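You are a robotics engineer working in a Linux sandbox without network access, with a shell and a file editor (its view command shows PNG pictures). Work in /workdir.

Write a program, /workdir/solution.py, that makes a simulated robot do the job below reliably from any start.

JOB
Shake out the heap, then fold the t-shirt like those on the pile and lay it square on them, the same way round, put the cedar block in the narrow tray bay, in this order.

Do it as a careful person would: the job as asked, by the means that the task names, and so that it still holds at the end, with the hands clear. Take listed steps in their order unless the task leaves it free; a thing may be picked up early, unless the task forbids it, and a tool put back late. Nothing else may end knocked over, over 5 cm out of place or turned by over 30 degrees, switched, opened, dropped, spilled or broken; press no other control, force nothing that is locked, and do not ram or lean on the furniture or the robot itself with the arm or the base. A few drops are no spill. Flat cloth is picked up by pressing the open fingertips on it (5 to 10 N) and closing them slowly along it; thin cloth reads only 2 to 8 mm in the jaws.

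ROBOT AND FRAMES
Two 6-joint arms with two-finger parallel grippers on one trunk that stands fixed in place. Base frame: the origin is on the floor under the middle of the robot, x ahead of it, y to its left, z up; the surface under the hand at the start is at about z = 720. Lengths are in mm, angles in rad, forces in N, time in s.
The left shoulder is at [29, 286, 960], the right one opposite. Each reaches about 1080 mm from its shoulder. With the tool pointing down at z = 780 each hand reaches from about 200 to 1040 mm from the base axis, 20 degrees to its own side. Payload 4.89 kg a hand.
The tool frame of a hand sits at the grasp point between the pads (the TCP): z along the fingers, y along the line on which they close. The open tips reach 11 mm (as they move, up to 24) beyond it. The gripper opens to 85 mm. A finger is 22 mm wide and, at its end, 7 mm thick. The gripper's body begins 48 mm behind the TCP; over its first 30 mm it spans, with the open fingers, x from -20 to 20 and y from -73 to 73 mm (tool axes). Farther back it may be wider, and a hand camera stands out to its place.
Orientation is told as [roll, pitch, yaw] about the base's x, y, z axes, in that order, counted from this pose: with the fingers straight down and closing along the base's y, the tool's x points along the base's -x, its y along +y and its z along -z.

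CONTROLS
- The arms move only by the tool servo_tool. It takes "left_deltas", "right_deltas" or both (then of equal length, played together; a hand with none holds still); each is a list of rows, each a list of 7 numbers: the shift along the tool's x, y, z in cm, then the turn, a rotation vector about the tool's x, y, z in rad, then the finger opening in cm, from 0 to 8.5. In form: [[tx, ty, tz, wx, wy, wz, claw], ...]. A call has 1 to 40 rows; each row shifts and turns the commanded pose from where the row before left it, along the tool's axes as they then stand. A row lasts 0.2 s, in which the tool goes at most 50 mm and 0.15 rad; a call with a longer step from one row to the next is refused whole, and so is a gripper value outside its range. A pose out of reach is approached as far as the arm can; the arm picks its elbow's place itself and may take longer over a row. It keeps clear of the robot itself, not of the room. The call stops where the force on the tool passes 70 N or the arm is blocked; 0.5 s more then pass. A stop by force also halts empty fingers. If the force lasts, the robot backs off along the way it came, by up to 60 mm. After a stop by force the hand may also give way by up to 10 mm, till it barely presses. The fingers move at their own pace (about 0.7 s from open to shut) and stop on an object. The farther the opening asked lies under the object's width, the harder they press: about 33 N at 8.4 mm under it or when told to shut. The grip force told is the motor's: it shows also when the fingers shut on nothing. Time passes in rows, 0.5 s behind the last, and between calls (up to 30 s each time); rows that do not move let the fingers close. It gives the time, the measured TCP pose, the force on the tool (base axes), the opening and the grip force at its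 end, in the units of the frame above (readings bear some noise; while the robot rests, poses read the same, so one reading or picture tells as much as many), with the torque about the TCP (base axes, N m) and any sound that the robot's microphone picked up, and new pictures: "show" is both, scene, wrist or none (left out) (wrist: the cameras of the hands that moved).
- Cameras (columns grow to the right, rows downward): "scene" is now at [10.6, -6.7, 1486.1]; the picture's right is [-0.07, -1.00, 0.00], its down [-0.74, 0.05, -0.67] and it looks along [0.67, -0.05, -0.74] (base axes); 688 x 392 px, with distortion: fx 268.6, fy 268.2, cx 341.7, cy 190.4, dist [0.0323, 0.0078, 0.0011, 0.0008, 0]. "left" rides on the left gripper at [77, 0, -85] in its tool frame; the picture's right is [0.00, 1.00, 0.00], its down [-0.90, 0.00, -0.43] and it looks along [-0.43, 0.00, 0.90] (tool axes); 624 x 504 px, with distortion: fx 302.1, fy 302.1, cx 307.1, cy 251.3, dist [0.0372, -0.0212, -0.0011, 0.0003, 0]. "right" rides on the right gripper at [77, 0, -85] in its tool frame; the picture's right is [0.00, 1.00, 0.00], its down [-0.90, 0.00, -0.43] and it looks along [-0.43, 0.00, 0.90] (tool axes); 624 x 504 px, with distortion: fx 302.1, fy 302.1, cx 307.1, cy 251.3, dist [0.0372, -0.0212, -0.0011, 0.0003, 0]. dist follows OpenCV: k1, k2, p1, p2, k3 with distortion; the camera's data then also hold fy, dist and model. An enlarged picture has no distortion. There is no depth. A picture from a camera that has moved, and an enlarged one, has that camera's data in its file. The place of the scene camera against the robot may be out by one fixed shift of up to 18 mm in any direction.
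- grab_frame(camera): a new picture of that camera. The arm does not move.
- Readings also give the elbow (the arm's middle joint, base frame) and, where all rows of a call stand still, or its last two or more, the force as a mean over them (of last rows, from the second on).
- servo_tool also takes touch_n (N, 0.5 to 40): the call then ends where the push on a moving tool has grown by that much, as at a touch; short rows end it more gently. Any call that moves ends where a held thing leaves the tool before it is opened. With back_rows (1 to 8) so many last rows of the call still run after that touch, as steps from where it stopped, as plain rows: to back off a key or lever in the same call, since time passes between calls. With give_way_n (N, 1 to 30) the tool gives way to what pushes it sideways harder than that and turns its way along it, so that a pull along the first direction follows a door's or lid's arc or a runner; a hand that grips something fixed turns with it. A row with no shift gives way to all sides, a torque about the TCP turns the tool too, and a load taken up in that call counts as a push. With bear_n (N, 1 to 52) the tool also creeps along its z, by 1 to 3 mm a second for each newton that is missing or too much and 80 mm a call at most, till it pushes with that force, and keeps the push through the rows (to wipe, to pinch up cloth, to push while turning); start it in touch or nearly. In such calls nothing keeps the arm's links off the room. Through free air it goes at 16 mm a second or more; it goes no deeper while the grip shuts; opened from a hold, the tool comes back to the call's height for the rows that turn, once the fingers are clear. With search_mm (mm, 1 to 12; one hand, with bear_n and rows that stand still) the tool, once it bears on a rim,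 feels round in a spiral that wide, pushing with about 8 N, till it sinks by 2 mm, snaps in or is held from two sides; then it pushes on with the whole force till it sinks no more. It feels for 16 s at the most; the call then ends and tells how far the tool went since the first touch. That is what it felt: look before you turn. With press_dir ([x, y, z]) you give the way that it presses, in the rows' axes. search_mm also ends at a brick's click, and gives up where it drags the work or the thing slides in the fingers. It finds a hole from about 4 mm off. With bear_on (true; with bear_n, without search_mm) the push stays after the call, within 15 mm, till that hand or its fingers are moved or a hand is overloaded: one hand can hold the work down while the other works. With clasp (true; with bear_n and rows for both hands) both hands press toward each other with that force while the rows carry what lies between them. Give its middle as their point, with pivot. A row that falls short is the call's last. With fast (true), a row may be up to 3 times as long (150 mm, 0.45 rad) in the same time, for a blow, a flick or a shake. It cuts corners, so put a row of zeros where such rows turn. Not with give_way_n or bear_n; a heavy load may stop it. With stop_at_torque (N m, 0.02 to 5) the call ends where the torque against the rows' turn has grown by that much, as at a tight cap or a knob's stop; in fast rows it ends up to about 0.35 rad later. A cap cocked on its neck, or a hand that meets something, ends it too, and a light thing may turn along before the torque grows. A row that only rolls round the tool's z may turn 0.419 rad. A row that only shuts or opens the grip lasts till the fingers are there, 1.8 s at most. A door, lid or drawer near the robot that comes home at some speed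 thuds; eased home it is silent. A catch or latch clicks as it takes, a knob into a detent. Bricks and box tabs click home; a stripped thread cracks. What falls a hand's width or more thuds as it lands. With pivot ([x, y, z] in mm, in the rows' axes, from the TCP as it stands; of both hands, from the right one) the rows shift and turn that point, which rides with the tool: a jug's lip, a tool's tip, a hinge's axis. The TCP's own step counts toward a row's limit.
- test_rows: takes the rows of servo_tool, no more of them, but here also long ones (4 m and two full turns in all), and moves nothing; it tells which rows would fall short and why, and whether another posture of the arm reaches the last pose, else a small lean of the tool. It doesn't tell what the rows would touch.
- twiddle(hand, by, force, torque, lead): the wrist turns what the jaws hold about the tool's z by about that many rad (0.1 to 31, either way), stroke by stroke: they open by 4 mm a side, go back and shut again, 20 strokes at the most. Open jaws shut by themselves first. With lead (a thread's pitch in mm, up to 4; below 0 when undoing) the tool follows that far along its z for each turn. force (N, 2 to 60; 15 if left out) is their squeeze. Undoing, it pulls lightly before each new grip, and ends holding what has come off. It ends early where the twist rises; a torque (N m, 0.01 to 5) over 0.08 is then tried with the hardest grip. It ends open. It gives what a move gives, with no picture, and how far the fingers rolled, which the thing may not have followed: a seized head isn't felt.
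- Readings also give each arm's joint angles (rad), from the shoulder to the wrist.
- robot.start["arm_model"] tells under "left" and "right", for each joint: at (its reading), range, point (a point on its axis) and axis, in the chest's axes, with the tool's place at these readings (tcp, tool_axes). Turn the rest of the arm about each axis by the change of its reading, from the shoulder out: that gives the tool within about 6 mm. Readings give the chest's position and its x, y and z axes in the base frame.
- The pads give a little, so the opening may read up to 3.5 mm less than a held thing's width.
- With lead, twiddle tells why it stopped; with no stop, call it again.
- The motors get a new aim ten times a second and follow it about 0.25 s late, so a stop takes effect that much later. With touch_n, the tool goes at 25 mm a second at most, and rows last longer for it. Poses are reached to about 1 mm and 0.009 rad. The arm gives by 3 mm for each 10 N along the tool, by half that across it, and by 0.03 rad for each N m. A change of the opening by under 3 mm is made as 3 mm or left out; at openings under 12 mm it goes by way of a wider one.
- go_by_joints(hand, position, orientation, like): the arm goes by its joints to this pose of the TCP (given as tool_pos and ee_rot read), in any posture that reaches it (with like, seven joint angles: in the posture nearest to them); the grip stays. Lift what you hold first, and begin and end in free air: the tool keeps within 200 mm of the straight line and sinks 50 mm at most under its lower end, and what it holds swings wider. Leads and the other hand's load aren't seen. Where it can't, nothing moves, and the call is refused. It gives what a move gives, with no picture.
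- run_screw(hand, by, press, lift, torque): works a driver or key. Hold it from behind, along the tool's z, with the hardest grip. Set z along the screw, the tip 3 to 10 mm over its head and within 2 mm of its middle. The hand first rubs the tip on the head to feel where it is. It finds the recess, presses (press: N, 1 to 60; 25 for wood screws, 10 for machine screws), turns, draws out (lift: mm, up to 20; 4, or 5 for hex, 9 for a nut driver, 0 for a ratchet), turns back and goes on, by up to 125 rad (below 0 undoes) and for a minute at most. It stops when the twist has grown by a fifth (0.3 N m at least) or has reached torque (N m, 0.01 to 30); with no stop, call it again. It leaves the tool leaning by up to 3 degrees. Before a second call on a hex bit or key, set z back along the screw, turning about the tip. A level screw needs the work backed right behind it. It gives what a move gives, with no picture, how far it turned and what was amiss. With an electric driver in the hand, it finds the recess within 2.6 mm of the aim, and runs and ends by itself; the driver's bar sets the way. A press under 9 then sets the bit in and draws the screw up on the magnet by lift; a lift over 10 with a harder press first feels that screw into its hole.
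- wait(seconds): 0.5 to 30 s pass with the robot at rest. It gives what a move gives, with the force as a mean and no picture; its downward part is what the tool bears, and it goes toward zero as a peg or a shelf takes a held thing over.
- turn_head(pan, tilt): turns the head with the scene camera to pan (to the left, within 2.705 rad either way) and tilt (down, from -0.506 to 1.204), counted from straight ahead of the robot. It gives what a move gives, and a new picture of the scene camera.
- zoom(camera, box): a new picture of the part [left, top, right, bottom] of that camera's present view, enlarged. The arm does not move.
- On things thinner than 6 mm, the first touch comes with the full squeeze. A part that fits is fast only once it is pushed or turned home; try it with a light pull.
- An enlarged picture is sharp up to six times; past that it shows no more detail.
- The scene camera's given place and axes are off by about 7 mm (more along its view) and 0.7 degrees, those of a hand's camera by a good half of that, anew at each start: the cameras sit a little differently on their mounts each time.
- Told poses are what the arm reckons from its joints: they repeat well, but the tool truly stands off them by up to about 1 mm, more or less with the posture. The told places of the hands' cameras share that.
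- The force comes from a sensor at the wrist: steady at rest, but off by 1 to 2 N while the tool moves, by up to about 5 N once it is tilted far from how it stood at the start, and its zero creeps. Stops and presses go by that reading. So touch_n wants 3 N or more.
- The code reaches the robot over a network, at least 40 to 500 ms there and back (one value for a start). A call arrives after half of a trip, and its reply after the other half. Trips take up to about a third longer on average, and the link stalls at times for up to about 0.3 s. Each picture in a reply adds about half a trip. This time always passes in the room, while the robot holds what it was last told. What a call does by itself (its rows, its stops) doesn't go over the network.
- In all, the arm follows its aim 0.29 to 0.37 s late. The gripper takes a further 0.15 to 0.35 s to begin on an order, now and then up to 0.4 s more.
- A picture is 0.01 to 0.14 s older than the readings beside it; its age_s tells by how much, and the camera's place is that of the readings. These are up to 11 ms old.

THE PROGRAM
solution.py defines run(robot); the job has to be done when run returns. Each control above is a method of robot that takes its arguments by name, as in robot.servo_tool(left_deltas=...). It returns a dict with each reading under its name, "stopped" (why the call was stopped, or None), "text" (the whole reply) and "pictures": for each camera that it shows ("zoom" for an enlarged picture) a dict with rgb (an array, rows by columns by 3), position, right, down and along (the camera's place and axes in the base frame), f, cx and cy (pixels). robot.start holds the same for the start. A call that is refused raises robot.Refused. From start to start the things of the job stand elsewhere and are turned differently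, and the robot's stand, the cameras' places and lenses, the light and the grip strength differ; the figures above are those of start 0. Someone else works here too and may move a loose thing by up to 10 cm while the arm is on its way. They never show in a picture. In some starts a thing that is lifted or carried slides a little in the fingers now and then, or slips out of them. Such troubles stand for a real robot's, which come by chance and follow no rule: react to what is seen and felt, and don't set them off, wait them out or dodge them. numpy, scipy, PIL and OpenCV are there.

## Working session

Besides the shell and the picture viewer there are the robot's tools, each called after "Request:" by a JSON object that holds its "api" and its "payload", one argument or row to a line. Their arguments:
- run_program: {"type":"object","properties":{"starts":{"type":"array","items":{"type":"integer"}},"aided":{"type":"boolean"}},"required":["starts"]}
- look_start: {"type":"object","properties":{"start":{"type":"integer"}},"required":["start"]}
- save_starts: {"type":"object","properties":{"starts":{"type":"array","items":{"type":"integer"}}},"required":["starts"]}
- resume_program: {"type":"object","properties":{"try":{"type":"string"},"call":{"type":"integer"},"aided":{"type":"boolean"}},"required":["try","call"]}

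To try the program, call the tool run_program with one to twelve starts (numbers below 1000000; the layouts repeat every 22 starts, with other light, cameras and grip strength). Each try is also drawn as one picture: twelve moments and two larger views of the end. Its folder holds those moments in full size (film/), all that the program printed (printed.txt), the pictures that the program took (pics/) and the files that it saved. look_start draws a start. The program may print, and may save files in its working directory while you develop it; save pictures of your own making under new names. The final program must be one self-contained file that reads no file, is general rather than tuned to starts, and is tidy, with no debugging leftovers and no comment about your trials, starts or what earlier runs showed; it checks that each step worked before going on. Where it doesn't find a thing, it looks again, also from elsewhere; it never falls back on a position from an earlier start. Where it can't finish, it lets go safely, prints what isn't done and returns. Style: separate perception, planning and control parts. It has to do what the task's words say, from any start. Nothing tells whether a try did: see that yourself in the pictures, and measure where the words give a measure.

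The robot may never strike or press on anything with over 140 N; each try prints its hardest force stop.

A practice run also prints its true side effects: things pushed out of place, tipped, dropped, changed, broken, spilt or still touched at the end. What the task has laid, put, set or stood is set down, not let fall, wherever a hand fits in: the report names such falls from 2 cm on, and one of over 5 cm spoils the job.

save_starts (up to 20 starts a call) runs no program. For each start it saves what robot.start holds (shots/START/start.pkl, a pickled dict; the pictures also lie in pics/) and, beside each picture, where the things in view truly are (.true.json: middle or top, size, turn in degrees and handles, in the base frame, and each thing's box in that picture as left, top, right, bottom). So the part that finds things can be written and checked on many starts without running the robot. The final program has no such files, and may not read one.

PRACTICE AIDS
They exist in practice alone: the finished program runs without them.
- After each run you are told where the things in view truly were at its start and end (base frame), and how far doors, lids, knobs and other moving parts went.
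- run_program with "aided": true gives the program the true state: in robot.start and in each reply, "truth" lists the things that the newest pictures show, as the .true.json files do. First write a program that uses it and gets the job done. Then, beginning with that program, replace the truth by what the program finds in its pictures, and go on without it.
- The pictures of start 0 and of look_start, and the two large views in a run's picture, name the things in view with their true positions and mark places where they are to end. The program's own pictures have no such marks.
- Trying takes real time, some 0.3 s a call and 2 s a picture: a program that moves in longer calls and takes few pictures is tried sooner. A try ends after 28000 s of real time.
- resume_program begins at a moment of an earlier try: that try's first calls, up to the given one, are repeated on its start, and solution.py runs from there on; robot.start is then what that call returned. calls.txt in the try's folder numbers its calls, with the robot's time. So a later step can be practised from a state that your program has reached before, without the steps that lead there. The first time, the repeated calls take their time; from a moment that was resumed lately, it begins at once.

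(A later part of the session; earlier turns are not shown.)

```bash
cd /workdir; cat src/a_base.py src/b_see.py
```

```text
"""Shake out a heaped t-shirt, fold it, lay it on the pile, then put the cedar block in the tray's narrow bay.

Parts: geometry, perception (pictures to places), planning (places to poses), control (poses to robot calls)
and the job that ties them together. Lengths are in mm and angles in rad, in the base frame.
"""
from dataclasses import dataclass, field, replace

import cv2
import numpy as np
from scipy.ndimage import binary_fill_holes, map_coordinates, minimum_filter
from scipy.optimize import least_squares, minimize
from scipy.spatial.transform import Rotation
from scipy.stats import theilslopes

TABLE_Z = 720.0
HANDS = ("left", "right")
SIDE = {"left": 1.0, "right": -1.0}
OTHER = {"left": "right", "right": "left"}

# The flat shirt: u runs from the collar to the hem, v across.
HEM_U, BODY_V = 462.0, 173.0
HALF_SHIRT = np.array([(-3, 0), (-10, 50), (37, 140), (122, 268), (194, 214), (190, BODY_V), (HEM_U, BODY_V)], float)
SHIRT = np.vstack([HALF_SHIRT, HALF_SHIRT[:0:-1] * (1, -1)])
CORNERS = {"sleeves": np.array([125.0, 262.0]), "hem": np.array([HEM_U, BODY_V])}

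# The table and the wall shelf over it in the mat's frame: x away from the table's front edge, y to the left along it.
MAT_SIZE, TABLE_X, TABLE_Y = (390.0, 360.0), (-230.0, 560.0), (-770.0, 395.0)
SHELF_X, SHELF_Z = 205.0, 1475.0
TRAY_SIZE, TRAY_RIM_Z, BAY_OFFSET, BAY_WIDTH, BAY_FLOOR_Z = (350.0, 245.0), TABLE_Z + 16, 143.0, 54.0, TABLE_Z + 4
PILE_SIZE, PILE_Z, BLOCK_SIZE = (244.0, 215.0), TABLE_Z + 45, (70.0, 30.0, 22.0)
PRINT_PLACE = np.array([-61.0, 13.0])


class Trouble(Exception):
    """A step did not work out."""


# ---------------------------------------------------------------- geometry

def norm(v):
    return float(np.linalg.norm(v))


def unit(v):
    return np.asarray(v, float) / (norm(v) + 1e-9)


def heading(angle):
    return np.array([np.cos(angle), np.sin(angle)])


def angle_of(v):
    return float(np.arctan2(v[1], v[0]))


def left_of(v):
    return np.array([-v[1], v[0]])


def wrap(angle, period=2 * np.pi):
    return (angle + period / 2) % period - period / 2


def at_height(xy, z):
    return np.array([xy[0], xy[1], z], float)


def rectangle(xs, ys):
    return np.array([(xs[0], ys[0]), (xs[1], ys[0]), (xs[1], ys[1]), (xs[0], ys[1])], float)


def outline_points(polygon, step):
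    """Points at even steps along a closed polygon."""
    closed = np.vstack([polygon, polygon[:1]])
    along = np.r_[0, np.cumsum(np.linalg.norm(np.diff(closed, axis=0), axis=1))]
    at = np.arange(0, along[-1], step)
    return np.c_[np.interp(at, along, closed[:, 0]), np.interp(at, along, closed[:, 1])]


@dataclass(frozen=True)
class Frame:
    """A place and a direction on the table."""
    origin: np.ndarray
    angle: float

    @property
    def axes(self):
        return np.array([heading(self.angle), left_of(heading(self.angle))])

    def world(self, local):
        return self.origin + np.asarray(local, float) @ self.axes

    def local(self, world):
        return (np.asarray(world, float) - self.origin) @ self.axes.T

    def carried(self, before, after):
        """Where this ends when it rides on something that goes from one frame to another."""
        return replace(self, origin=after.world(before.local(self.origin)), angle=self.angle + after.angle - before.angle)


@dataclass(frozen=True)
class Box(Frame):
    """A rectangle on the table, its length along the frame's direction."""
    length: float = 0.0
    width: float = 0.0

    def corners(self, margin=0.0):
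        x, y = self.length / 2 + margin, self.width / 2 + margin
        return self.world(rectangle((-x, x), (-y, y)))

    def distance(self, points):
        """How far points lie outside the box; below zero inside it."""
        over = np.abs(self.local(points)) - (self.length / 2, self.width / 2)
        return np.linalg.norm(np.maximum(over, 0), axis=-1) + np.minimum(over.max(axis=-1), 0)

    def facing(self, angle):
        """The same rectangle, told with the one of its four directions that is nearest to the angle."""
        quarters = round(wrap(angle - self.angle) / (np.pi / 2))
        size = (self.width, self.length) if quarters % 2 else (self.length, self.width)
        return Box(self.origin, wrap(self.angle + quarters * np.pi / 2), *size)


def between(a, b):
    """Frames at small steps on the straight way from one frame to another, the first left out."""
    count = 1 + int(max(norm(b.origin - a.origin) / 20, abs(b.angle - a.angle) / 0.09))
    return [Frame(a.origin + (b.origin - a.origin) * k / count, a.angle + (b.angle - a.angle) * k / count)
            for k in range(1, count + 1)]


def box_around(points):
    centre, (length, width), degrees = cv2.minAreaRect(np.asarray(points, np.float32))
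    return Box(np.array(centre), np.radians(degrees), length, width)


FINGERS_DOWN = np.diag([-1.0, 1.0, -1.0])


def leaning(lean):
    return Rotation.from_rotvec([lean[1], -lean[0], 0]).as_matrix()


@dataclass(frozen=True)
class Pose:
    """A hand: its TCP, its yaw, the lean of its fingers from straight down (a level vector) and its opening."""
    point: np.ndarray
    yaw: float = 0.0
    lean: np.ndarray = field(default_factory=lambda: np.zeros(2))
    opening: float = 0.0

    @property
    def xy(self):
        return self.point[:2]

    @property
    def axes(self):
        return leaning(self.lean) @ Rotation.from_rotvec([0, 0, self.yaw]).as_matrix() @ FINGERS_DOWN

    def but(self, **changes):
        return replace(self, **changes)

    def raised(self, height):
        return self.but(point=self.point + (0, 0, height))

    def toward(self, other, share):
        return Pose(self.point + (other.point - self.point) * share, self.yaw + (other.yaw - self.yaw) * share,
                    self.lean + (other.lean - self.lean) * share, other.opening)

    @staticmethod
    def from_axes(point, axes, opening, near_yaw):
        lean = unit(axes[:2, 2]) * np.arccos(np.clip(-axes[2, 2], -1, 1))
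        yaw = angle_of((leaning(lean).T @ axes @ FINGERS_DOWN)[:2, 0])
        return Pose(point, near_yaw + wrap(yaw - near_yaw), lean, opening)


# ---------------------------------------------------------------- perception

FINGER_SHADES = [np.array([(0, 400), (160, 303), (212, 303), (212, 375), (165, 504), (0, 504)]),
                 np.array([(624, 400), (464, 303), (402, 303), (402, 375), (450, 504), (624, 504)])]


def project(picture, points):
    """Pixels of points in the base frame."""
    offset = points - np.asarray(picture["position"], float)
    depth = np.maximum(offset @ np.asarray(picture["along"], float), 1e-3)
    x, y = offset @ np.asarray(picture["right"], float) / depth, offset @ np.asarray(picture["down"], float) / depth
    if picture.get("dist") is not None:
        k1, k2, p1, p2, k3 = picture["dist"]
        r2 = np.minimum(x * x + y * y, 3.0)
        k = 1 + r2 * (k1 + r2 * (k2 + r2 * k3))
        x, y = x * k + 2 * p1 * x * y + p2 * (r2 + 2 * x * x), y * k + p1 * (r2 + 2 * y * y) + 2 * p2 * x * y
    return np.stack([picture["cx"] + picture["f"] * x, picture["cy"] + picture.get("fy", picture["f"]) * y], -1)


def sample(picture, points):
    """Colours at a grid of points, and which of them the picture shows; open fingers hide a part of a hand's."""
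    pixels = np.clip(project(picture, points), -1e4, 1e4).astype(np.float32)
    free = np.ones(picture["rgb"].shape[:2], np.uint8)
    if picture.get("hand"):
        cv2.fillPoly(free, FINGER_SHADES, 0)
    colours = cv2.remap(np.ascontiguousarray(picture["rgb"]), pixels, None, cv2.INTER_LINEAR, None, cv2.BORDER_REPLICATE)
    return colours, cv2.remap(free, pixels, None, cv2.INTER_NEAREST) > 0


def tints(colours):
    """Red against green and blue against green, both free of brightness."""
    red, green, blue = np.moveaxis(cv2.GaussianBlur(colours.astype(np.float32), (0, 0), 0.8), -1, 0)
    return (red - green) / (red + green + 12), (blue - green) / (blue + green + 12)


def is_cloth(colours):
    """Pink, which pales where the picture is overexposed."""
    red, blue = tints(colours)
    return ((red > 0.115) & (blue > -0.04)) | ((colours[..., 0] > 242) & (red > 0.035) & (blue > 0.02) & (red + blue > 0.08))


def is_ink(colours, cloth):
    """The dark parts of the print, told from the brightness of the cloth in this mask."""
    red = cv2.GaussianBlur(colours[..., 0], (0, 0), 0.8)
    return red < 0.58 * np.median(red[cloth])


def is_mat(colours):
    red, blue = tints(colours)
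    return (red < -0.07) & (blue < -0.02)


def is_wood(colours):
    red, blue = tints(colours)
    return (red > 0.13) & (blue < -0.085)


class TopView:
    """Pictures laid onto a square of the table: columns run along x, rows along y."""

    def __init__(self, pictures, centre, reach, cell=2.0):
        self.pictures, self.cell = pictures, cell
        self.corner = np.asarray(centre, float) - reach
        steps = np.arange(0, 2 * reach, cell)
        self.grid = self.corner + np.stack(np.meshgrid(steps, steps), -1)

    def layer(self, picture, z):
        return sample(picture, np.dstack([self.grid, np.full(self.grid.shape[:2], z)]))

    def footprint(self, test, heights):
        """Where all pictures that show a spot agree on the colour at all these heights, and what is shown at all."""
        agreed, shown = np.ones(self.grid.shape[:2], bool), np.zeros(self.grid.shape[:2], bool)
        for picture in self.pictures:
            for z in heights:
                colours, free = self.layer(picture, z)
                agreed &= test(colours) | ~free
                shown |= free
        return agreed & shown, shown

    def blobs(self, mask, least_area):
        """The connected parts of a mask, largest first."""
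        count, labels, stats, _ = cv2.connectedComponentsWithStats(mask.astype(np.uint8))
        areas = stats[:, cv2.CC_STAT_AREA] * self.cell ** 2
        return [labels == k for k in sorted(range(1, count), key=lambda k: -areas[k]) if areas[k] >= least_area]

    def read(self, image, points):
        cells = (np.asarray(points, float) - self.corner) / self.cell
        return map_coordinates(image, [cells[..., 1], cells[..., 0]], order=1, mode="nearest")


def is_cut_off(mask, shown):
    border = np.pad(~shown[1:-1, 1:-1], 1, constant_values=True)
    return bool((cv2.dilate(mask.astype(np.uint8), np.ones((5, 5))) & border).sum() > 10)


def solid_area(mask, cell):
    """The area of a mask without its thin lines."""
    return float(cv2.morphologyEx(mask.astype(np.uint8), cv2.MORPH_OPEN, np.ones((4, 4))).sum()) * cell ** 2


def find_mat(view):
    """The rectangle of the mat, however it is turned."""
    points = np.zeros((0, 2))
    for part in view.blobs(view.footprint(is_mat, [TABLE_Z])[0], 1500):
        box = box_around(np.vstack([points, view.grid[part]]))
        if max(box.length, box.width) < MAT_SIZE[0] + 25 and min(box.length, box.width) < MAT_SIZE[1] + 25:
            points = np.vstack([points, view.grid[part]])
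    mat = box_around(points) if len(points) else None
    return mat if mat and min(mat.length, mat.width) > MAT_SIZE[1] - 35 else None


def camera_axes(picture):
    return np.array([picture[name] for name in ("right", "down", "along")], float)


def remounted(picture, error):
    """The picture with its camera shifted and turned by a mount error, told in the camera's own axes."""
    axes = camera_axes(picture)
    right, down, along = Rotation.from_rotvec(error[3:]).as_matrix().T @ axes
    return dict(picture, position=np.asarray(picture["position"], float) + error[:3] @ axes,
                right=right, down=down, along=along)


def calibrate_on_mat(pictures, mat):
    """The mount errors of the hands' cameras that make all their pictures agree on the mat, and that mat."""
    sightings = []
    for picture in pictures:
        view = TopView([picture], mat.origin, 340, 1.5)
        colours, free = view.layer(picture, TABLE_Z)
        green = is_mat(colours).astype(np.uint8)
        hidden = cv2.dilate((~free | is_cloth(colours) | is_wood(colours)).astype(np.uint8), np.ones((17, 17)))
        edge = (green > cv2.erode(green, np.ones((3, 3)))) & (hidden == 0) & (np.abs(mat.distance(view.grid)) < 20)
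        points = view.grid[edge][::4]
        rays = (np.c_[points, np.full(len(points), TABLE_Z)] - picture["position"]) @ camera_axes(picture).T
        sightings.append((picture, rays))
    spread = np.tile([4.0, 4.0, 4.0, 0.007, 0.007, 0.007], 2)

    def build(x):
        errors = dict(zip(HANDS, (x[:12] * spread).reshape(2, 6)))
        return errors, Box(mat.origin + x[12:14], mat.angle + x[14] / 200, mat.length + x[15], mat.width + x[16])

    def misses(x):
        errors, box = build(x)
        result = [x[:12], x[12:] / 20]
        for picture, rays in sightings:
            true = remounted(picture, errors[picture["hand"]])
            ways = rays @ camera_axes(true)
            hits = true["position"] + ways * ((TABLE_Z - true["position"][2]) / ways[:, 2:])
            off = box.distance(hits[:, :2])
            result.append(0.3 * off / (1 + (off / 3) ** 2) ** 0.25)
        return np.concatenate(result)

    return build(least_squares(misses, np.zeros(17), max_nfev=40).x)


def find_heap_and_pile(view, mat):
    """Rough places of the two patches of cloth near the mat; the heap is the nearer one."""
    parts = view.blobs(binary_fill_holes(view.footprint(is_cloth, [TABLE_Z + 40])[0]), 5000)
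    places = sorted((view.grid[part].mean(axis=0) for part in parts), key=lambda p: norm(p - mat.origin))
    places = [p for p in places if norm(p - mat.origin) < 700]
    return places[:2] if len(places) > 1 else None


def find_pile(view, near, top_z=PILE_Z):
    """The pile's top shirt, directed from its print to its collar."""
    cloth, shown = view.footprint(is_cloth, [top_z - 8])
    closed = cv2.morphologyEx(cloth.astype(np.uint8), cv2.MORPH_CLOSE, np.ones((int(16 / view.cell),) * 2))
    parts = view.blobs(binary_fill_holes(closed), 25000)
    if not parts:
        return None
    part = min(parts, key=lambda p: norm(view.grid[p].mean(axis=0) - near))
    pile = box_around(view.grid[part])
    printed = (pile.distance(view.grid) < -22) & is_ink(view.layer(view.pictures[0], top_z)[0], part)
    if is_cut_off(part, shown) or printed.sum() * view.cell ** 2 < 400:
        return None
    return pile.facing(angle_of(pile.origin - view.grid[printed].mean(axis=0)))


def find_tray(view, pile):
    """The tray under the pile, directed away from its narrow bay, from the bright lines of rim and divider."""
    colours, _ = view.layer(view.pictures[0], TRAY_RIM_Z)
    light = cv2.GaussianBlur(np.log(colours.min(axis=2).astype(np.float32) + 10), (0, 0), 0.8 / view.cell)
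    ridge = np.minimum(cv2.morphologyEx(light, cv2.MORPH_TOPHAT, np.ones((int(9 / view.cell),) * 2)), 0.15)
    ridge = cv2.GaussianBlur(ridge, (0, 0), 1.2 / view.cell)
    ridge[is_cloth(colours)] = 0
    x, y = TRAY_SIZE[0] / 2 - 2, TRAY_SIZE[1] / 2 - 2
    divider = np.linspace((BAY_WIDTH / 2 + 2 - BAY_OFFSET, -y), (BAY_WIDTH / 2 + 2 - BAY_OFFSET, y), 40)
    lines = np.vstack([outline_points(rectangle((-x, x), (-y, y)), 6), divider])

    def dimness(place):
        return -view.read(ridge, Frame(place[:2], place[2] / 150).world(lines)).mean()

    guesses = [np.r_[pile.world((-end * along, across)), 150 * (pile.angle + turn + (end < 0) * np.pi)]
               for end in (1, -1) for along in range(4, 50, 3) for across in range(-18, 19, 3)
               for turn in np.arange(-0.08, 0.081, 0.02)]
    start = min(guesses, key=dimness)
    best = minimize(dimness, start, method="Nelder-Mead", options={"initial_simplex": start + 2 * np.eye(4, 3)})
    return Box(best.x[:2], wrap(best.x[2] / 150), *TRAY_SIZE) if best.fun < -0.035 else None


def find_block(view, within, foot_z=TABLE_Z):
    """The block's footprint, with its length along its direction."""
    wood, shown = view.footprint(is_wood, [foot_z + 2, foot_z + BLOCK_SIZE[2] - 2])
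    for part in view.blobs(wood & (within.distance(view.grid) < 0), 700):
        block = box_around(view.grid[part])
        block = block if block.length > block.width else block.facing(block.angle + np.pi / 2)
        if abs(block.length - BLOCK_SIZE[0]) < 18 and abs(block.width - BLOCK_SIZE[1]) < 15 and not is_cut_off(part, shown):
            return block
    return None


class Cloth:
    """The loose shirt as seen from above."""

    def __init__(self, view, mask, cut_off):
        self.view, self.mask, self.cut_off = view, mask, cut_off
        self.points = view.grid[mask]
        self.centre, self.area = self.points.mean(axis=0), len(self.points) * view.cell ** 2
        contour = max(cv2.findContours(mask.astype(np.uint8), cv2.RETR_EXTERNAL, cv2.CHAIN_APPROX_NONE)[0], key=len)
        self.outline = outline_points(view.corner + contour[:, 0] * view.cell, 3.0)
        outside, inside = (cv2.distanceTransform(m.astype(np.uint8), cv2.DIST_L2, 5) for m in (~mask, mask))
        self.gaps = (outside - inside) * view.cell

    def gap(self, points):
        """How far points lie off the cloth; below zero on it."""
        return self.view.read(self.gaps, points)

    def shows_print(self):
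        ink = self.view.footprint(lambda colours: is_ink(colours, self.mask), [TABLE_Z + 5])[0]
        return solid_area(ink & (self.gaps < -40), self.view.cell) > 500

    def tips(self, radius=45.0):
        """Corners that stick out: (place, direction into the cloth, share of a disc there that is cloth)."""
        size = 2 * int(radius / self.view.cell) + 1
        disc = cv2.getStructuringElement(cv2.MORPH_ELLIPSE, (size, size)).astype(np.float32)
        shares = self.view.read(cv2.filter2D(self.mask.astype(np.float32), -1, disc / disc.sum()), self.outline)
        lowest = np.min([np.roll(shares, k) for k in range(-10, 11)], axis=0)
        found = []
        for k in np.flatnonzero((shares <= lowest) & (shares < 0.42)):
            tip = self.outline[k]
            near = self.points[np.linalg.norm(self.points - tip, axis=1) < radius]
            found.append((tip, unit(near.mean(axis=0) - tip), float(shares[k])))
        return found

    def tip_near(self, place, within):
        tips = [tip for tip in self.tips() if norm(tip[0] - place) < within]
        return min(tips, key=lambda tip: norm(tip[0] - place)) if tips else None

    def edge_along(self, start, direction, span=330.0):
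        """Where the cloth ends on the way from a point on it in this direction."""
        way = start + np.arange(0, span)[:, None] * direction
        on = np.flatnonzero(self.gap(way) < 0)
        return way[on[-1]] if len(on) else start


def measure_flat(cloth, frame):
    """The shirt's frame as its sides and hem give it, and the worst flaw in the outline of its body."""
    def edges(stations, way):
        return frame.local([cloth.edge_along(frame.world(at), heading(frame.angle + way)) for at in stations])

    along, across = np.arange(230.0, 431, 20), np.arange(-120.0, 121, 20)
    for _ in range(2):
        left, right = (edges([(u, 0) for u in along], way)[:, 1] for way in (np.pi / 2, -np.pi / 2))
        hem, top = (edges([(230, v) for v in across], way)[:, 0] for way in (0, np.pi))
        slope, offset = np.polyfit(along, (left + right) / 2, 1)
        frame = Frame(frame.world((np.median(hem) - HEM_U, offset)), frame.angle + slope)
    shoulders = np.interp(np.abs(across), HALF_SHIRT[:3, 1], HALF_SHIRT[:3, 0])
    return frame, float(np.abs(np.r_[left - right - 2 * BODY_V, hem - HEM_U, top - shoulders]).max())


def measure_folded(cloth, angle):
    """The rectangle of folded cloth without what sticks out of it, directed near the angle."""
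    box = box_around(cloth.points).facing(angle)
    for _ in range(2):
        along, across = np.linspace(-0.4, 0.4, 17) * box.length, np.linspace(-0.35, 0.35, 9) * box.width
        left, right, front, back = (box.local([cloth.edge_along(box.world(at), heading(box.angle + way)) for at in stations])
                                    for stations, way in ((np.outer(along, (1, 0)), np.pi / 2), (np.outer(along, (1, 0)), -np.pi / 2),
                                                          (np.outer(across, (0, 1)), 0), (np.outer(across, (0, 1)), np.pi)))
        slope, offset, *_ = theilslopes((left + right)[:, 1] / 2, along)
        ends = np.percentile(front[:, 0], 80), np.median(back[:, 0])
        box = Box(box.world((np.mean(ends), offset)), box.angle + slope, ends[0] - ends[1], float(np.median((left - right)[:, 1])))
    return box


def worst_bulge(cloth, box):
    """The point of the outline that sticks out most over the long sides of a box, and by how much."""
    over = np.abs(box.local(cloth.outline)[:, 1]) - box.width / 2
    return cloth.outline[np.argmax(over)], float(over.max())


def measure_stack(view, pile):
    """For the top shirt of the pile: how far cloth hangs over the pile's edges, and how far its print is from where it belongs."""
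    frame = Box(pile.origin, pile.angle, *PILE_SIZE)
    colours = view.layer(view.pictures[0], PILE_Z + 14)[0]
    parts = view.blobs(binary_fill_holes(is_cloth(colours) & (frame.distance(view.grid) < 90)), 25000)
    if not parts:
        return np.inf, np.full(2, np.inf)
    solid = cv2.morphologyEx(parts[0].astype(np.uint8), cv2.MORPH_OPEN, np.ones((5, 5))) > 0
    overhang = float((np.abs(frame.local(view.grid[solid])) - np.divide(PILE_SIZE, 2)).max())
    ink = is_ink(view.layer(view.pictures[0], PILE_Z + 26)[0], solid) & (frame.distance(view.grid) < -15)
    marks = view.blobs(cv2.morphologyEx(ink.astype(np.uint8), cv2.MORPH_OPEN, np.ones((9, 9))), 500)
    return overhang, frame.local(view.grid[marks[0]].mean(axis=0)) - PRINT_PLACE if marks else np.full(2, np.inf)


def find_cloth(view, table, tray):
    plain, shown = view.footprint(is_cloth, [TABLE_Z + 3])
    plain &= (table.distance(view.grid) < 60) & (tray.distance(view.grid) > 4)
    closed = cv2.morphologyEx(plain.astype(np.uint8), cv2.MORPH_CLOSE, np.ones((4, 4)), borderValue=0)
    parts = view.blobs(binary_fill_holes(np.roll(closed, (-1, -1), (0, 1))), 6000)
    return Cloth(view, parts[0], is_cut_off(parts[0], shown)) if parts else None


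def hangs_print_toward(picture, left, right):
    """Whether the shirt that hangs by its hem between these two points shows its print to this camera."""
    across, drop = np.meshgrid(np.arange(-100, 100, 2.0), np.arange(170, 360, 2.0))
    points = (left + right) / 2 + across[..., None] * unit(left - right) - drop[..., None] * np.array([0, 0, 1])
    colours = sample(picture, points)[0]
    cloth = binary_fill_holes(is_cloth(colours))
    return cloth.any() and solid_area(cloth & is_ink(colours, cloth), 2.0) > 500


@dataclass(frozen=True)
class Lie:
    """How the shirt lies: flat in this frame, but for the part beyond a crease, which is turned over."""
    frame: Frame
    crease: Frame = None
    misfit: float = 0.0

    def beyond(self, points):
        return self.crease.local(points)[..., 0] if self.crease else np.full(np.shape(points)[:-1], -1.0)

    def place(self, points):
        """Where points of the flat shirt lie."""
        points = np.asarray(points, float)
        if self.crease:
            points = points - 2 * np.maximum(self.beyond(points), 0)[..., None] * heading(self.crease.angle)
        return self.frame.world(points)

    def layers(self):
        """The outlines of the flat part and of the turned one."""
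        beyond, result = self.beyond(SHIRT), []
        for sign in (-1, 1):
            kept = []
            for k in range(len(SHIRT)):
                if sign * beyond[k] * sign * beyond[k - 1] < 0:
                    kept.append(SHIRT[k - 1] + (SHIRT[k] - SHIRT[k - 1]) * beyond[k - 1] / (beyond[k - 1] - beyond[k]))
                if sign * beyond[k] >= 0:
                    kept.append(SHIRT[k])
            result.append(self.place(kept) if len(kept) > 2 else None)
        return result

    def open_corner(self, cloth, point, released):
        """The tip of the cloth that is this corner of the shirt, unless the other layer hides it."""
        place, beyond = self.place(point), float(self.beyond(point))
        if not self.crease:
            return cloth.tip_near(place, 100)
        ends = [xy for xy in released if norm(xy - place) < 130]
        if ends and abs(beyond) < 85:
            return cloth.tip_near(ends[0], 65)
        other = self.layers()[int(beyond < 0)]
        hidden = other is not None and cv2.pointPolygonTest(other.astype(np.float32), tuple(place), True) > -22
        return None if hidden else cloth.tip_near(place, 65)


class ShirtFit:
    """Fits the shirt's pattern, flat or with one crease, to the outline of the cloth."""
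    CELL = 4.0

    def __init__(self, cloth):
        self.cloth = cloth
        self.corner = cloth.centre - 460
        steps = np.arange(0, 920, self.CELL)
        gaps = cloth.gap(self.corner + np.stack(np.meshgrid(steps, steps), -1))
        self.price = (np.sign(gaps) * np.minimum(1 + np.abs(gaps) / 25, 3)).astype(np.float32)
        self.all_missed = -float(self.price[gaps < 0].sum())

    def misfit(self, lie):
        """The area where pattern and cloth differ, counted more the deeper it is, as a share of the cloth's."""
        drawn = np.zeros(self.price.shape, np.uint8)
        for layer in lie.layers():
            if layer is not None:
                cv2.fillPoly(drawn, [np.round((layer - self.corner) / self.CELL * 16).astype(np.int32)], 255, cv2.LINE_AA, 4)
        return (float((self.price * drawn).sum()) / 255 + self.all_missed) * self.CELL ** 2 / self.cloth.area

    def refined(self, lie):
        middle = np.array([220.0, 0.0])

        def build(x):
            angle = lie.frame.angle + x[2] / 200
            frame = Frame(lie.frame.world(middle) + x[:2] - Frame(np.zeros(2), angle).world(middle), angle)
            crease = lie.crease and Frame(lie.crease.world((x[3], 0)), lie.crease.angle + x[4] / 200)
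            return Lie(frame, crease)

        count = 5 if lie.crease else 3
        best = minimize(lambda x: self.misfit(build(x)), np.zeros(count), method="Nelder-Mead",
                        options={"initial_simplex": 14 * np.eye(count + 1, count), "xatol": 0.7, "fatol": 1e-3})
        return replace(build(best.x), misfit=best.fun)

    def centred(self, lie):
        middle = np.mean(np.vstack([outline_points(x, 20) for x in lie.layers() if x is not None]), axis=0)
        return replace(lie, frame=Frame(lie.frame.origin + self.cloth.outline.mean(axis=0) - middle, lie.frame.angle))

    def flat(self):
        guesses = [self.centred(Lie(Frame(np.zeros(2), a))) for a in np.arange(0, 2 * np.pi, np.pi / 18)]
        return min(map(self.refined, sorted(guesses, key=self.misfit)[:3]), key=lambda lie: lie.misfit)

    def creased(self, held):
        """The best lie with a crease between the two places where the hands let go."""
        rim, span, guesses = outline_points(SHIRT, 18), norm(held[1] - held[0]), []
        middle = (held[0] + held[1]) / 2
        toward = np.sign(left_of(held[1] - held[0]) @ (self.cloth.centre - middle))
        for a in rim:
            for b in rim[np.abs(np.linalg.norm(rim - a, axis=1) - min(span + 15, 530)) < 34]:
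                angle = angle_of(held[1] - held[0]) - angle_of(b - a)
                crease = Frame((a + b) / 2, angle_of(-toward * left_of(b - a)))
                if crease.local((230.0, 0.0))[0] < 25:
                    guesses.append(Lie(Frame(middle - Frame(np.zeros(2), angle).world((a + b) / 2), angle), crease))
        best = []
        for guess in sorted(guesses, key=self.misfit):
            if len(best) < 6 and all(abs(wrap(guess.frame.angle - b.frame.angle)) > 0.3 for b in best):
                best.append(guess)
        return min(map(self.refined, best), key=lambda lie: lie.misfit) if best else None
```

```bash
cd /workdir; cat src/c_plan.py
```

```text
# ---------------------------------------------------------------- planning

SHOULDER = {hand: np.array([60.0, 420.0 * SIDE[hand], 960.0]) for hand in HANDS}
UPPER_ARM, FOREARM, WRIST_LINK, TOOL_LENGTH = 425.0, 392.0, 100.0, 242.0
EASY_STRETCH, FULL_STRETCH = 797.0, 810.0
REST = {hand: Pose(np.array([470.0, 310.0 * SIDE[hand], 1050.0]), opening=85.0) for hand in HANDS}
PARKED = {"left": Pose(np.array([330.0, 600.0, 1050.0]), 0.5, opening=85.0), "right": REST["right"]}
TIP_REACH, PINCH_OPENING = 22.5, 36.0
FOLD_V = 116.0
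SIDE_INSET, SIDE_SLACK, SIDE_LIFT, SIDE_LEAN, SIDE_OPENING, SIDE_Z = 12.0, 14.0, 0.75, 0.5, 36.0, 8.0
SIDE_HEM_U = 440.0
CROSS_INSET, CROSS_SHORT, CROSS_LIFT, CROSS_LEAN, CROSS_OPENING, CROSS_Z = 14.0, 50.0, 0.7, 0.5, 38.0, 18.0
CARRY_V, CARRY_INSET, CARRY_OPENING, CARRY_LEAN, CARRY_END, CARRY_Z, CARRY_LEAD = 78.0, 10.0, 40.0, 0.4, 14.0, 34.0, 35.0
TRAY_HOLD, TRAY_HOLD_Z, UPRIGHT_REACH = np.array([2 - TRAY_SIZE[0] / 2, 0.0]), TABLE_Z + 30, 893.0
BLOCK_HOLD_Z, BLOCK_LIFT = TABLE_Z + 20, 27.0


def distance_from(hand, xy):
    return np.linalg.norm(np.asarray(xy)[..., :2] - SHOULDER[hand][:2], axis=-1)


def bearing(hand, xy):
    return angle_of(np.asarray(xy)[:2] - SHOULDER[hand][:2])


def wrist_points(hand, point, lean):
    """The three wrist joints from the hand inward and the normal of the arm's plane; lean may be a stack."""
    tilt = np.linalg.norm(lean, axis=-1, keepdims=True)
    fingers = np.concatenate([lean * np.sinc(tilt / np.pi), -np.cos(tilt)], -1)
    centre = point - TOOL_LENGTH * fingers
    x, y, _ = np.moveaxis(centre - SHOULDER[hand], -1, 0)
    swing = np.arctan2(y, x) + SIDE[hand] * np.arcsin(134 / np.maximum(np.hypot(x, y), 140))
    normal = np.stack([-np.sin(swing), np.cos(swing), 0 * swing], -1)
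    link = np.cross(fingers, normal)
    inner = centre - WRIST_LINK * link / np.linalg.norm(link, axis=-1, keepdims=True)
    return centre, inner, inner + 127 * SIDE[hand] * normal, normal


def stretch(hand, point, lean):
    return np.linalg.norm(wrist_points(hand, point, lean)[2] - SHOULDER[hand], axis=-1)


def reaches(hand, pose, limit=FULL_STRETCH):
    return stretch(hand, pose.point, pose.lean) <= limit + 0.5


def leaned_to_reach(hand, pose, way=None, limit=EASY_STRETCH, most=1.45):
    """The pose with just as much more lean, outward or the given way, as the arm needs to get there."""
    if stretch(hand, pose.point, pose.lean) <= limit:
        return pose
    leans = pose.lean + np.arange(0, 1.5, 0.005)[:, None] * (heading(bearing(hand, pose.xy)) if way is None else way)
    leans = leans[np.linalg.norm(leans, axis=1) <= max(most, norm(pose.lean) + 1e-6)]
    return pose.but(lean=leans[np.argmin(np.maximum(stretch(hand, pose.point, leans), limit))])


def shelf_gap(hand, point, lean, mat):
    """The room between the wrist and the wall shelf."""
    centre, inner, outer, _ = wrist_points(hand, point, lean)
    joints = np.stack([centre + (centre - point) / 8, centre, inner + 0.4 * (inner - centre), outer])
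    before, below = SHELF_X - mat.local(joints[..., :2])[..., 0], SHELF_Z - joints[..., 2]
    return np.where(np.minimum(before, below) > 0, np.hypot(before, below), np.maximum(before, below)).min(axis=0) - 52


def ducked(hand, pose, mat, room=15.0):
    """The pose, leaned toward the wall by as much as keeps the wrist clear of the shelf."""
    if mat is None or shelf_gap(hand, pose.point, pose.lean, mat) >= room:
        return pose
    leans = pose.lean + np.arange(0, 1.2, 0.01)[:, None] * heading(mat.angle)
    return pose.but(lean=leans[np.argmax(np.minimum(shelf_gap(hand, pose.point, leans, mat), room))])


def wall_gap(hand, pose, mat):
    """The room between the arm and the wall at the table's right end."""
    centres, radii = arm_spheres(hand, pose)
    return float((mat.local(centres[:, :2])[:, 1] - radii).min() - TABLE_Y[0])


def arm_spheres(hand, pose):
    """Centres and radii of spheres that cover the arm."""
    centre, inner, outer, normal = wrist_points(hand, pose.point, pose.lean)
    ahead, up, inward = np.array([normal[1], -normal[0], 0]), np.array([0, 0, 1.0]), -SIDE[hand] * normal
    span = min(norm(outer - SHOULDER[hand]), UPPER_ARM + FOREARM - 1)
    rise = np.arctan2(outer[2] - SHOULDER[hand][2], (outer - SHOULDER[hand]) @ ahead)
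    rise += np.arccos(np.clip((UPPER_ARM ** 2 + span ** 2 - FOREARM ** 2) / (2 * UPPER_ARM * span), -1, 1))
    elbow = SHOULDER[hand] + UPPER_ARM * (np.cos(rise) * ahead + np.sin(rise) * up)
    axes, width = pose.axes, 12 + pose.opening / 2

    def tool(*offset):
        return pose.point + axes @ offset

    links = [(SHOULDER[hand] + 138 * inward, elbow + 138 * inward, 62), (elbow, outer, 52), (outer, inner, 52),
             (inner + 0.4 * (inner - centre), centre, 50), (tool(0, 0, -TOOL_LENGTH - 30), tool(0, 0, -90), 48),
             (tool(0, -width, -45), tool(0, width, -45), 30), (tool(77, 0, -85), tool(50, 0, -120), 32)]
    return np.vstack([np.linspace(a, b, 9) for a, b, _ in links]), np.repeat([radius for *_, radius in links], 9)


def clearance(poses):
    """The gap between the two arms."""
    (a, radii_a), (b, radii_b) = (arm_spheres(hand, leaned_to_reach(hand, poses[hand])) for hand in HANDS)
    return float((np.linalg.norm(a[:, None] - b, axis=2) - radii_a[:, None] - radii_b).min())


def way_clearance(now, legs):
    least = np.inf
    for leg in legs:
        then = {**now, **leg}
        least = min(least, *(clearance({h: now[h].toward(then[h], k) for h in HANDS}) for k in np.linspace(0.1, 1, 10)))
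        now = then
    return least


def free_route(now, goals, free_hands):
    """Legs that take the hands to their goals without the arms meeting; free hands may step aside."""
    rest = {hand: REST[hand].but(opening=now[hand].opening) for hand in free_hands}
    one_by_one = [{hand: pose} for hand, pose in goals.items()]
    routes = [[goals], [{**rest, **goals}], one_by_one, one_by_one[::-1]]
    routes += [[rest] + route for route in routes]
    gaps = []
    for route in routes:
        gaps.append(way_clearance(now, route))
        if gaps[-1] > 10:
            break
    if max(gaps) < -12:
        raise Trouble("the arms are in each other's way")
    return routes[int(np.argmax(gaps))]


def usable_yaw(hand, xy, yaw, near=None):
    """Of the two yaws that give this line of closing, the one in the wrist's range that is nearer to the wish."""
    straight = bearing(hand, xy)
    first = straight + wrap(yaw - straight, np.pi)
    choices = [y for y in (first, first - np.pi, first + np.pi) if abs(y - straight) < 2.55]
    return min(choices, key=lambda y: abs(y - (straight if near is None else near)))


def pinch_pose(hand, xy, closing, near_yaw=None, opening=PINCH_OPENING, least_lean=0.0):
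    """Open fingertips on the table round a point, closing along the given line or as near to it as reach allows."""
    wanted, outward = usable_yaw(hand, xy, angle_of(closing) + np.pi / 2, near_yaw), bearing(hand, xy)
    for share in np.linspace(0, 1, 7):
        yaw = wanted + share * wrap(outward - wanted, np.pi)
        way = heading(outward + wrap(yaw - outward, np.pi))
        pose = leaned_to_reach(hand, Pose(at_height(xy, TABLE_Z + TIP_REACH), yaw, least_lean * way, opening), way, 792, 0.6)
        if reaches(hand, pose, EASY_STRETCH) and (norm(pose.lean) < 0.46 or share == 1):
            tilt = norm(pose.lean)
            tips = at_height(xy + way * min(8.0, 50 * tilt), TABLE_Z + 11 * np.sin(tilt))
            return pose.but(point=tips - TIP_REACH * pose.axes[:, 2])
    return None


def effort(poses):
    """A price for holding these poses: long reaches and arms close together are dear, the impossible is infinite."""
    if any(pose is None for pose in poses.values()):
        return np.inf
    price = sum(max(distance_from(hand, pose.xy) - 700, 0) ** 2 / 100 for hand, pose in poses.items())
    gap = clearance(poses) if len(poses) == 2 else np.inf
    return price + 10 * max(60 - gap, 0) if gap > 0 else np.inf


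def survey_poses(centre):
    """Two poses that look down at a place from its left and from its right."""
    middle = centre * min(1.0, 760 / norm(centre))
    ahead = angle_of(centre - (-400, 0))
    return {hand: Pose(at_height(middle + 125 * SIDE[hand] * left_of(heading(ahead)), 1160), ahead - SIDE[hand] * np.pi / 2,
                       opening=85.0) for hand in HANDS}


def look_pose(hand, xy, height, yaw=None):
    """A pose that has the place in the middle of what the hand's camera sees past its fingers."""
    yaw = bearing(hand, xy) if yaw is None else yaw
    for slant in np.arange(0.0, 0.8, 0.05):
        back = heading(bearing(hand, xy)) * height * np.tan(slant) + heading(yaw) * (0.2 * height - 77)
        pose = Pose(at_height(xy - back, TABLE_Z + height - 85), yaw, heading(bearing(hand, xy)) * slant, 85.0)
        if reaches(hand, pose, EASY_STRETCH):
            return pose
    return None


def calibration_poses(centre):
    """Views of the mat from different sides and heights."""
    ahead = angle_of(centre - (-400, 0))
    frame = Frame(centre * min(1.0, 760 / norm(centre)), ahead)
    views = [survey_poses(centre)]
    for x, y, z, turn in ((-110, 125, 960, 0.0), (0, 185, 1100, 1.3)):
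        views.append({hand: Pose(at_height(frame.world((x, y * SIDE[hand])), z), ahead + turn * SIDE[hand], opening=85.0)
                      for hand in HANDS})
    return [{hand: pose for hand, pose in view.items() if distance_from(hand, pose.xy) < 930} for view in views]


def table_of(mat):
    return Box(mat.world((np.mean(TABLE_X), np.mean(TABLE_Y))), mat.angle, np.ptp(TABLE_X), np.ptp(TABLE_Y))


def choose_work_frame(mat, tray, block):
    """Where the shirt is to lie flat, hem toward the robot: on the table, clear of things, and in both arms' reach."""
    rim, table = outline_points(SHIRT, 25), table_of(mat)
    needs = {hand: np.array([(450, 158 * s, 860), (450, -158 * s, 880), (150, 225 * s, 880), (150, 0, 920),
                             (0, 156 * s, 990), (90, 250 * s, 930)]) for hand, s in (("left", -1), ("right", 1))}

    def price(frame):
        edge = frame.world(rim)
        total = 6 * max(table.distance(edge).max() + 45, 0) ** 2 + 6 * max(45 - tray.distance(edge).min(), 0) ** 2
        if block is not None:
            total += 4 * max(50 - block.distance(frame.world(np.vstack([rim, rim * 0.7 + (70, 0)]))).min(), 0) ** 2
        for hand, need in needs.items():
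            total += (np.maximum(distance_from(hand, frame.world(need[:, :2])) - need[:, 2], 0) ** 2).sum()
        return total + (40 * wrap(frame.angle - np.pi)) ** 2 + 0.005 * norm(frame.world((230, 0)) - mat.origin) ** 2

    frames = [Frame(mat.world((x, y)) - 230 * heading(angle), angle) for x in range(-60, 201, 15)
              for y in range(-160, 201, 15) for angle in np.pi + np.arange(-1.2, 1.21, 0.1)]
    return min(frames, key=price)


def choose_changing_place(work, table, tray, span):
    """Where the hem can lie pointing at the robot with both its corners in both hands' reach."""
    def price(middle):
        corners = middle + np.outer((-0.5, 0.5), span * heading(work.angle))
        total = sum((np.maximum(distance_from(hand, corners) - 800, 0) ** 2).sum() for hand in HANDS)
        total += 30 * max(table.distance(corners).max() + 40, 0) ** 2 + 30 * max(70 - tray.distance(corners).min(), 0) ** 2
        return total + 0.3 * norm(middle - work.world((265, 110))) ** 2

    return min((work.world((u, v)) for u in range(220, 341, 10) for v in range(-20, 181, 10)), key=price)


def chord_poses(now, middle, z, direction, span, lean=np.zeros(2), apart=0.0):
    """Both hands round a middle, the left one in that direction, their yaws turned along with the line between them."""
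    turn, poses = wrap(angle_of(direction) - angle_of(now["left"].xy - now["right"].xy)), {}
    for hand in HANDS:
        xy = middle + SIDE[hand] * direction * span / 2
        yaw = np.clip(now[hand].yaw + turn, bearing(hand, xy) - 2.7, bearing(hand, xy) + 2.7)
        poses[hand] = Pose(at_height(xy, z), yaw, lean - apart * SIDE[hand] * direction)
    return poses


def plan_hand_change(now, middle, line, span):
    """Legs that turn the hanging shirt and set its held edge down along this line, the arms clear of each other."""
    across, plans = left_of(line), []
    for aside, share in ((200, 1.0), (160, 1.0), (160, 0.7), (110, 0.7), (60, 0.6)):
        turned = heading(angle_of(across) - share * np.pi / 2)
        legs = [chord_poses(now, middle + aside * part * across, z, way, span, lean * across + 0.3 * line)
                for part, z, way, lean in ((1, 1200, turned, 0.0), (0.75, 960, line, 0.2), (0, TABLE_Z + 34, line, 0.5))]
        plans.append((min(way_clearance(now, legs), 18), legs))
    return max(plans, key=lambda plan: plan[0])[1]


def fold_arc(hand, start, end, lift, lean, count):
    """Poses that carry the fingertips from a pinch over to an end point along half an ellipse, leaning as they go."""
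    poses, tips = [], start.point + TIP_REACH * start.axes[:, 2]
    for turn in np.linspace(0, np.pi, count + 1)[1:]:
        point = tips + (end - tips) * (1 - np.cos(turn)) / 2 + (0, 0, lift * np.sin(turn))
        pose = leaned_to_reach(hand, Pose(point + (0, 0, TIP_REACH), start.yaw, start.lean + lean * turn / np.pi))
        poses.append(pose.but(point=point - TIP_REACH * pose.axes[:, 2]))
    return poses


def plan_side_fold(frame, side, sleeve, hem):
    """The pinches and the legs that turn one side of the shirt over, the hand at the hem leaning out of the way."""
    out, plans = side * left_of(heading(frame.angle)), []
    for near in HANDS:
        for away, over in ((0.0, 1), (0.15, 1), (0.3, 1), (0.3, 0.4), (0.45, 0.4), (0.45, 0)):
            spots = {near: hem, OTHER[near]: sleeve}
            poses = {hand: pinch_pose(hand, xy, out, None, SIDE_OPENING, away * (hand == near)) for hand, xy in spots.items()}
            if np.isinf(effort(poses)):
                continue
            arcs = {}
            for hand, xy in spots.items():
                radius = (xy - frame.origin) @ out - FOLD_V
                end = at_height(xy - (2 * radius - SIDE_SLACK) * out, TABLE_Z + SIDE_Z)
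                arcs[hand] = fold_arc(hand, poses[hand], end, SIDE_LIFT * radius, SIDE_LEAN * out * (1 if hand == near else over), 12)
            legs = [{hand: arcs[hand][k] for hand in HANDS} for k in range(12)]
            gap = min(map(clearance, legs[2::3]))
            if gap > -10 and all(reaches(hand, arcs[hand][-1]) for hand in HANDS):
                plans.append((effort(poses) + 400 * away + 100 * (1 - over) + 40 * max(15 - gap, 0), poses, legs))
    if not plans:
        raise Trouble("a side of the shirt is out of reach")
    return min(plans, key=lambda plan: plan[0])[1:]


def plan_lay(held, pile, length):
    """Legs that lift a packet by its fold, trail it over the pile's collar end and lay it down, and their price."""
    way, span = -heading(pile.angle), norm(held["left"].xy - held["right"].xy) + 3
    start, chord = (held["left"].xy + held["right"].xy) / 2, unit(held["left"].xy - held["right"].xy)
    top, plans = PILE_Z + length + 40, []
    for apart in (0.0, 0.15, 0.3):
        def over_pile(along, z, lean=0.0):
            return chord_poses(held, pile.origin + along * way, z, left_of(way), span, -lean * way, apart)

        end = length / 2 - CARRY_END
        ends = (over_pile(end, PILE_Z + CARRY_Z, lean) for lean in np.linspace(CARRY_LEAN, 0, 5))
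        down = next((poses for poses in ends if all(reaches(hand, poses[hand], EASY_STRETCH) for hand in HANDS)),
                    over_pile(end, PILE_Z + CARRY_Z))
        legs = [chord_poses(held, start - along * left_of(chord), z, chord, span, apart=apart * share)
                for along, z, share in ((45, TABLE_Z + 150, 0.5), (70, top, 1))]
        legs += [over_pile(-length / 2 - CARRY_LEAD, top), over_pile(-length / 2, PILE_Z + length), down]
        gap = way_clearance(held, legs)
        if gap > -5 and all(reaches(hand, leaned_to_reach(hand, leg[hand], most=1.0)) for leg in legs for hand in HANDS):
            plans.append((1000 * apart + 40 * max(12 - gap, 0), legs))
    return min(plans, key=lambda plan: plan[0]) if plans else (np.inf, None)


def packet_pinches(packet):
    """Both hands on the packet's fold."""
    return {hand: pinch_pose(hand, packet.world((CARRY_INSET - packet.length / 2, CARRY_V * SIDE[hand])), heading(packet.angle),
                             packet.angle - SIDE[hand] * np.pi / 2, CARRY_OPENING) for hand in HANDS}


def tray_hold(tray, twist):
    """The right hand on the outer wall of the tray's narrow bay."""
    return Pose(at_height(tray.world(TRAY_HOLD), TRAY_HOLD_Z), tray.angle + twist)


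class TrayTrip:
    """Plans how the tray slides and turns to a place where both hands can lay the packet on its pile."""
    STEP, TURN, START = 15.0, 0.14, (30, 16, 4)

    def __init__(self, mat, tray, pile, packet, block):
        self.mat, self.table, self.tray, self.pile, self.packet = mat, table_of(mat), tray, pile, packet
        self.things = np.vstack([outline_points(box.corners(), 20) for box in (packet, block) if box] + [packet.origin])
        self.angles = tray.angle + self.TURN * (np.arange(61) - self.START[0])
        self.spots = tray.origin + self.STEP * (np.moveaxis(np.indices((33, 50)), 0, -1) - self.START[1:]) @ mat.axes
        self.wall_side = min(mat.local(tray.world(TRAY_HOLD))[1] - 10, TABLE_Y[0] + 215)

    def room(self, spots, angle):
        """For the tray at these spots: its gap to the things on the table, and how far inside the edge its middle is."""
        shape = replace(self.tray, origin=np.zeros(2), angle=angle)
        return shape.distance(self.things - spots[..., None, :]).min(axis=-1), -self.table.distance(spots)

    def is_free(self, spots, angle, twist):
        """Whether the tray has room at these spots and the hand can hold it there."""
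        at, (gap, footing) = Frame(np.zeros(2), angle), self.room(spots, angle)
        offset = spots + at.world(TRAY_HOLD) - SHOULDER["right"][:2]
        far, roll = np.linalg.norm(offset, axis=-1), angle + twist - np.arctan2(offset[..., 1], offset[..., 0])
        to_wall = self.mat.local(spots[..., None, :] + at.world(Box(np.zeros(2), 0, *TRAY_SIZE).corners()))[..., 1].min(axis=-1)
        return ((gap > 12) & (footing > 80) & (far > 330) & (far < UPRIGHT_REACH + 5) & (np.abs(roll) < 2.7)
                & (to_wall > TABLE_Y[0] + 15) & (self.mat.local(spots + at.world(TRAY_HOLD))[..., 1] > self.wall_side))

    def prices(self, angle):
        """How badly the tray stands for the lay at each spot."""
        at, (gap, footing) = Frame(np.zeros(2), angle), self.room(self.spots, angle)
        turn, middle = wrap(angle - self.packet.angle - np.pi), self.tray.local(self.pile.origin)
        price = np.maximum(170 - footing, 0) ** 2 / 8 + 300 * turn ** 2
        for hand in HANDS:
            for along, easy in ((-110, 780), (160, 860)):
                far = distance_from(hand, self.spots + at.world(middle + (along, -CARRY_V * SIDE[hand])))
                price += np.maximum(far - easy, 0) ** 2 / 12
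        return np.where((gap > 28) & (footing > 95) & (-0.9 < turn < 1.2), price, np.inf)

    def steps_from_start(self, twist):
        """For each turn and spot, the number of steps that take the tray there."""
        free = np.array([self.is_free(self.spots, angle, twist) for angle in self.angles])
        steps = np.full(free.shape, np.inf)
        steps[self.START] = 0
        for _ in range(80):
            steps = np.minimum(steps, np.where(free, minimum_filter(steps, 3, mode="nearest") + 1, np.inf))
        return steps

    def station(self, cell):
        return replace(self.tray, origin=self.spots[cell[1:]], angle=self.angles[cell[0]])

    def route(self, steps, cell, twist):
        """The few stations, joined by straight moves, that lead from the start to this cell."""
        cells = [cell]
        while steps[cells[-1]] > 0:
            near = [tuple(np.clip(np.add(cells[-1], k) - 1, 0, np.subtract(steps.shape, 1))) for k in np.ndindex(3, 3, 3)]
            cells.append(min(near, key=lambda c: steps[c] + norm(np.subtract(c, self.START)) / 200))
        way, stations = [self.station(c) for c in cells], [self.tray]
        way.pop()
        while way:
            straight = (k for k, goal in enumerate(way)
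                        if all(self.is_free(at.origin, at.angle, twist) for at in between(stations[-1], goal)))
            k = next(straight, len(way) - 1)
            stations, way = stations + [way[k]], way[:k]
        return stations

    def plan(self):
        """The tray's stations, and the twist of the hand against the tray."""
        held, prices, choices = packet_pinches(self.packet), np.array([self.prices(angle) for angle in self.angles]), []
        if np.isinf(effort(held)):
            raise Trouble("the folded shirt is out of reach")
        middle = np.pi / 2 + np.pi * np.round((bearing("right", self.tray.origin) - self.tray.angle - np.pi / 2) / np.pi)
        for twist in middle + np.array([-np.pi, 0, np.pi]):
            steps = self.steps_from_start(twist)
            totals = prices + 4 * steps
            for k in np.argsort(totals, axis=None)[:90:6]:
                cell = np.unravel_index(k, totals.shape)
                if np.isfinite(totals[cell]):
                    pile = self.pile.carried(self.tray, self.station(cell))
                    choices.append((totals[cell] + plan_lay(held, pile, self.packet.length)[0], steps, cell, twist))
        price, *best = min(choices, key=lambda choice: choice[0], default=(np.inf,))
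        if np.isinf(price):
            raise Trouble("the tray cannot be brought into both hands' reach")
        return self.route(*best), best[2]


def block_hold(hand, block, near_yaw):
    """A hand round the block's ends."""
    return Pose(at_height(block.origin, BLOCK_HOLD_Z), usable_yaw(hand, block.origin, block.angle + np.pi / 2, near_yaw), opening=85.0)


def bay_of(tray):
    return Box(tray.world((-BAY_OFFSET, 0)), tray.angle + np.pi / 2, TRAY_SIZE[1] - 15, BAY_WIDTH)


def place_in_bay(tray):
    """The spot nearest to the bay's middle where the right hand can set the block down."""
    spots = [bay_of(tray).world((along, 0)) for along in (0, 20, -20, 40, -40, 55, -55)]
    return min(spots, key=lambda xy: max(distance_from("right", xy), UPRIGHT_REACH - 10))
```

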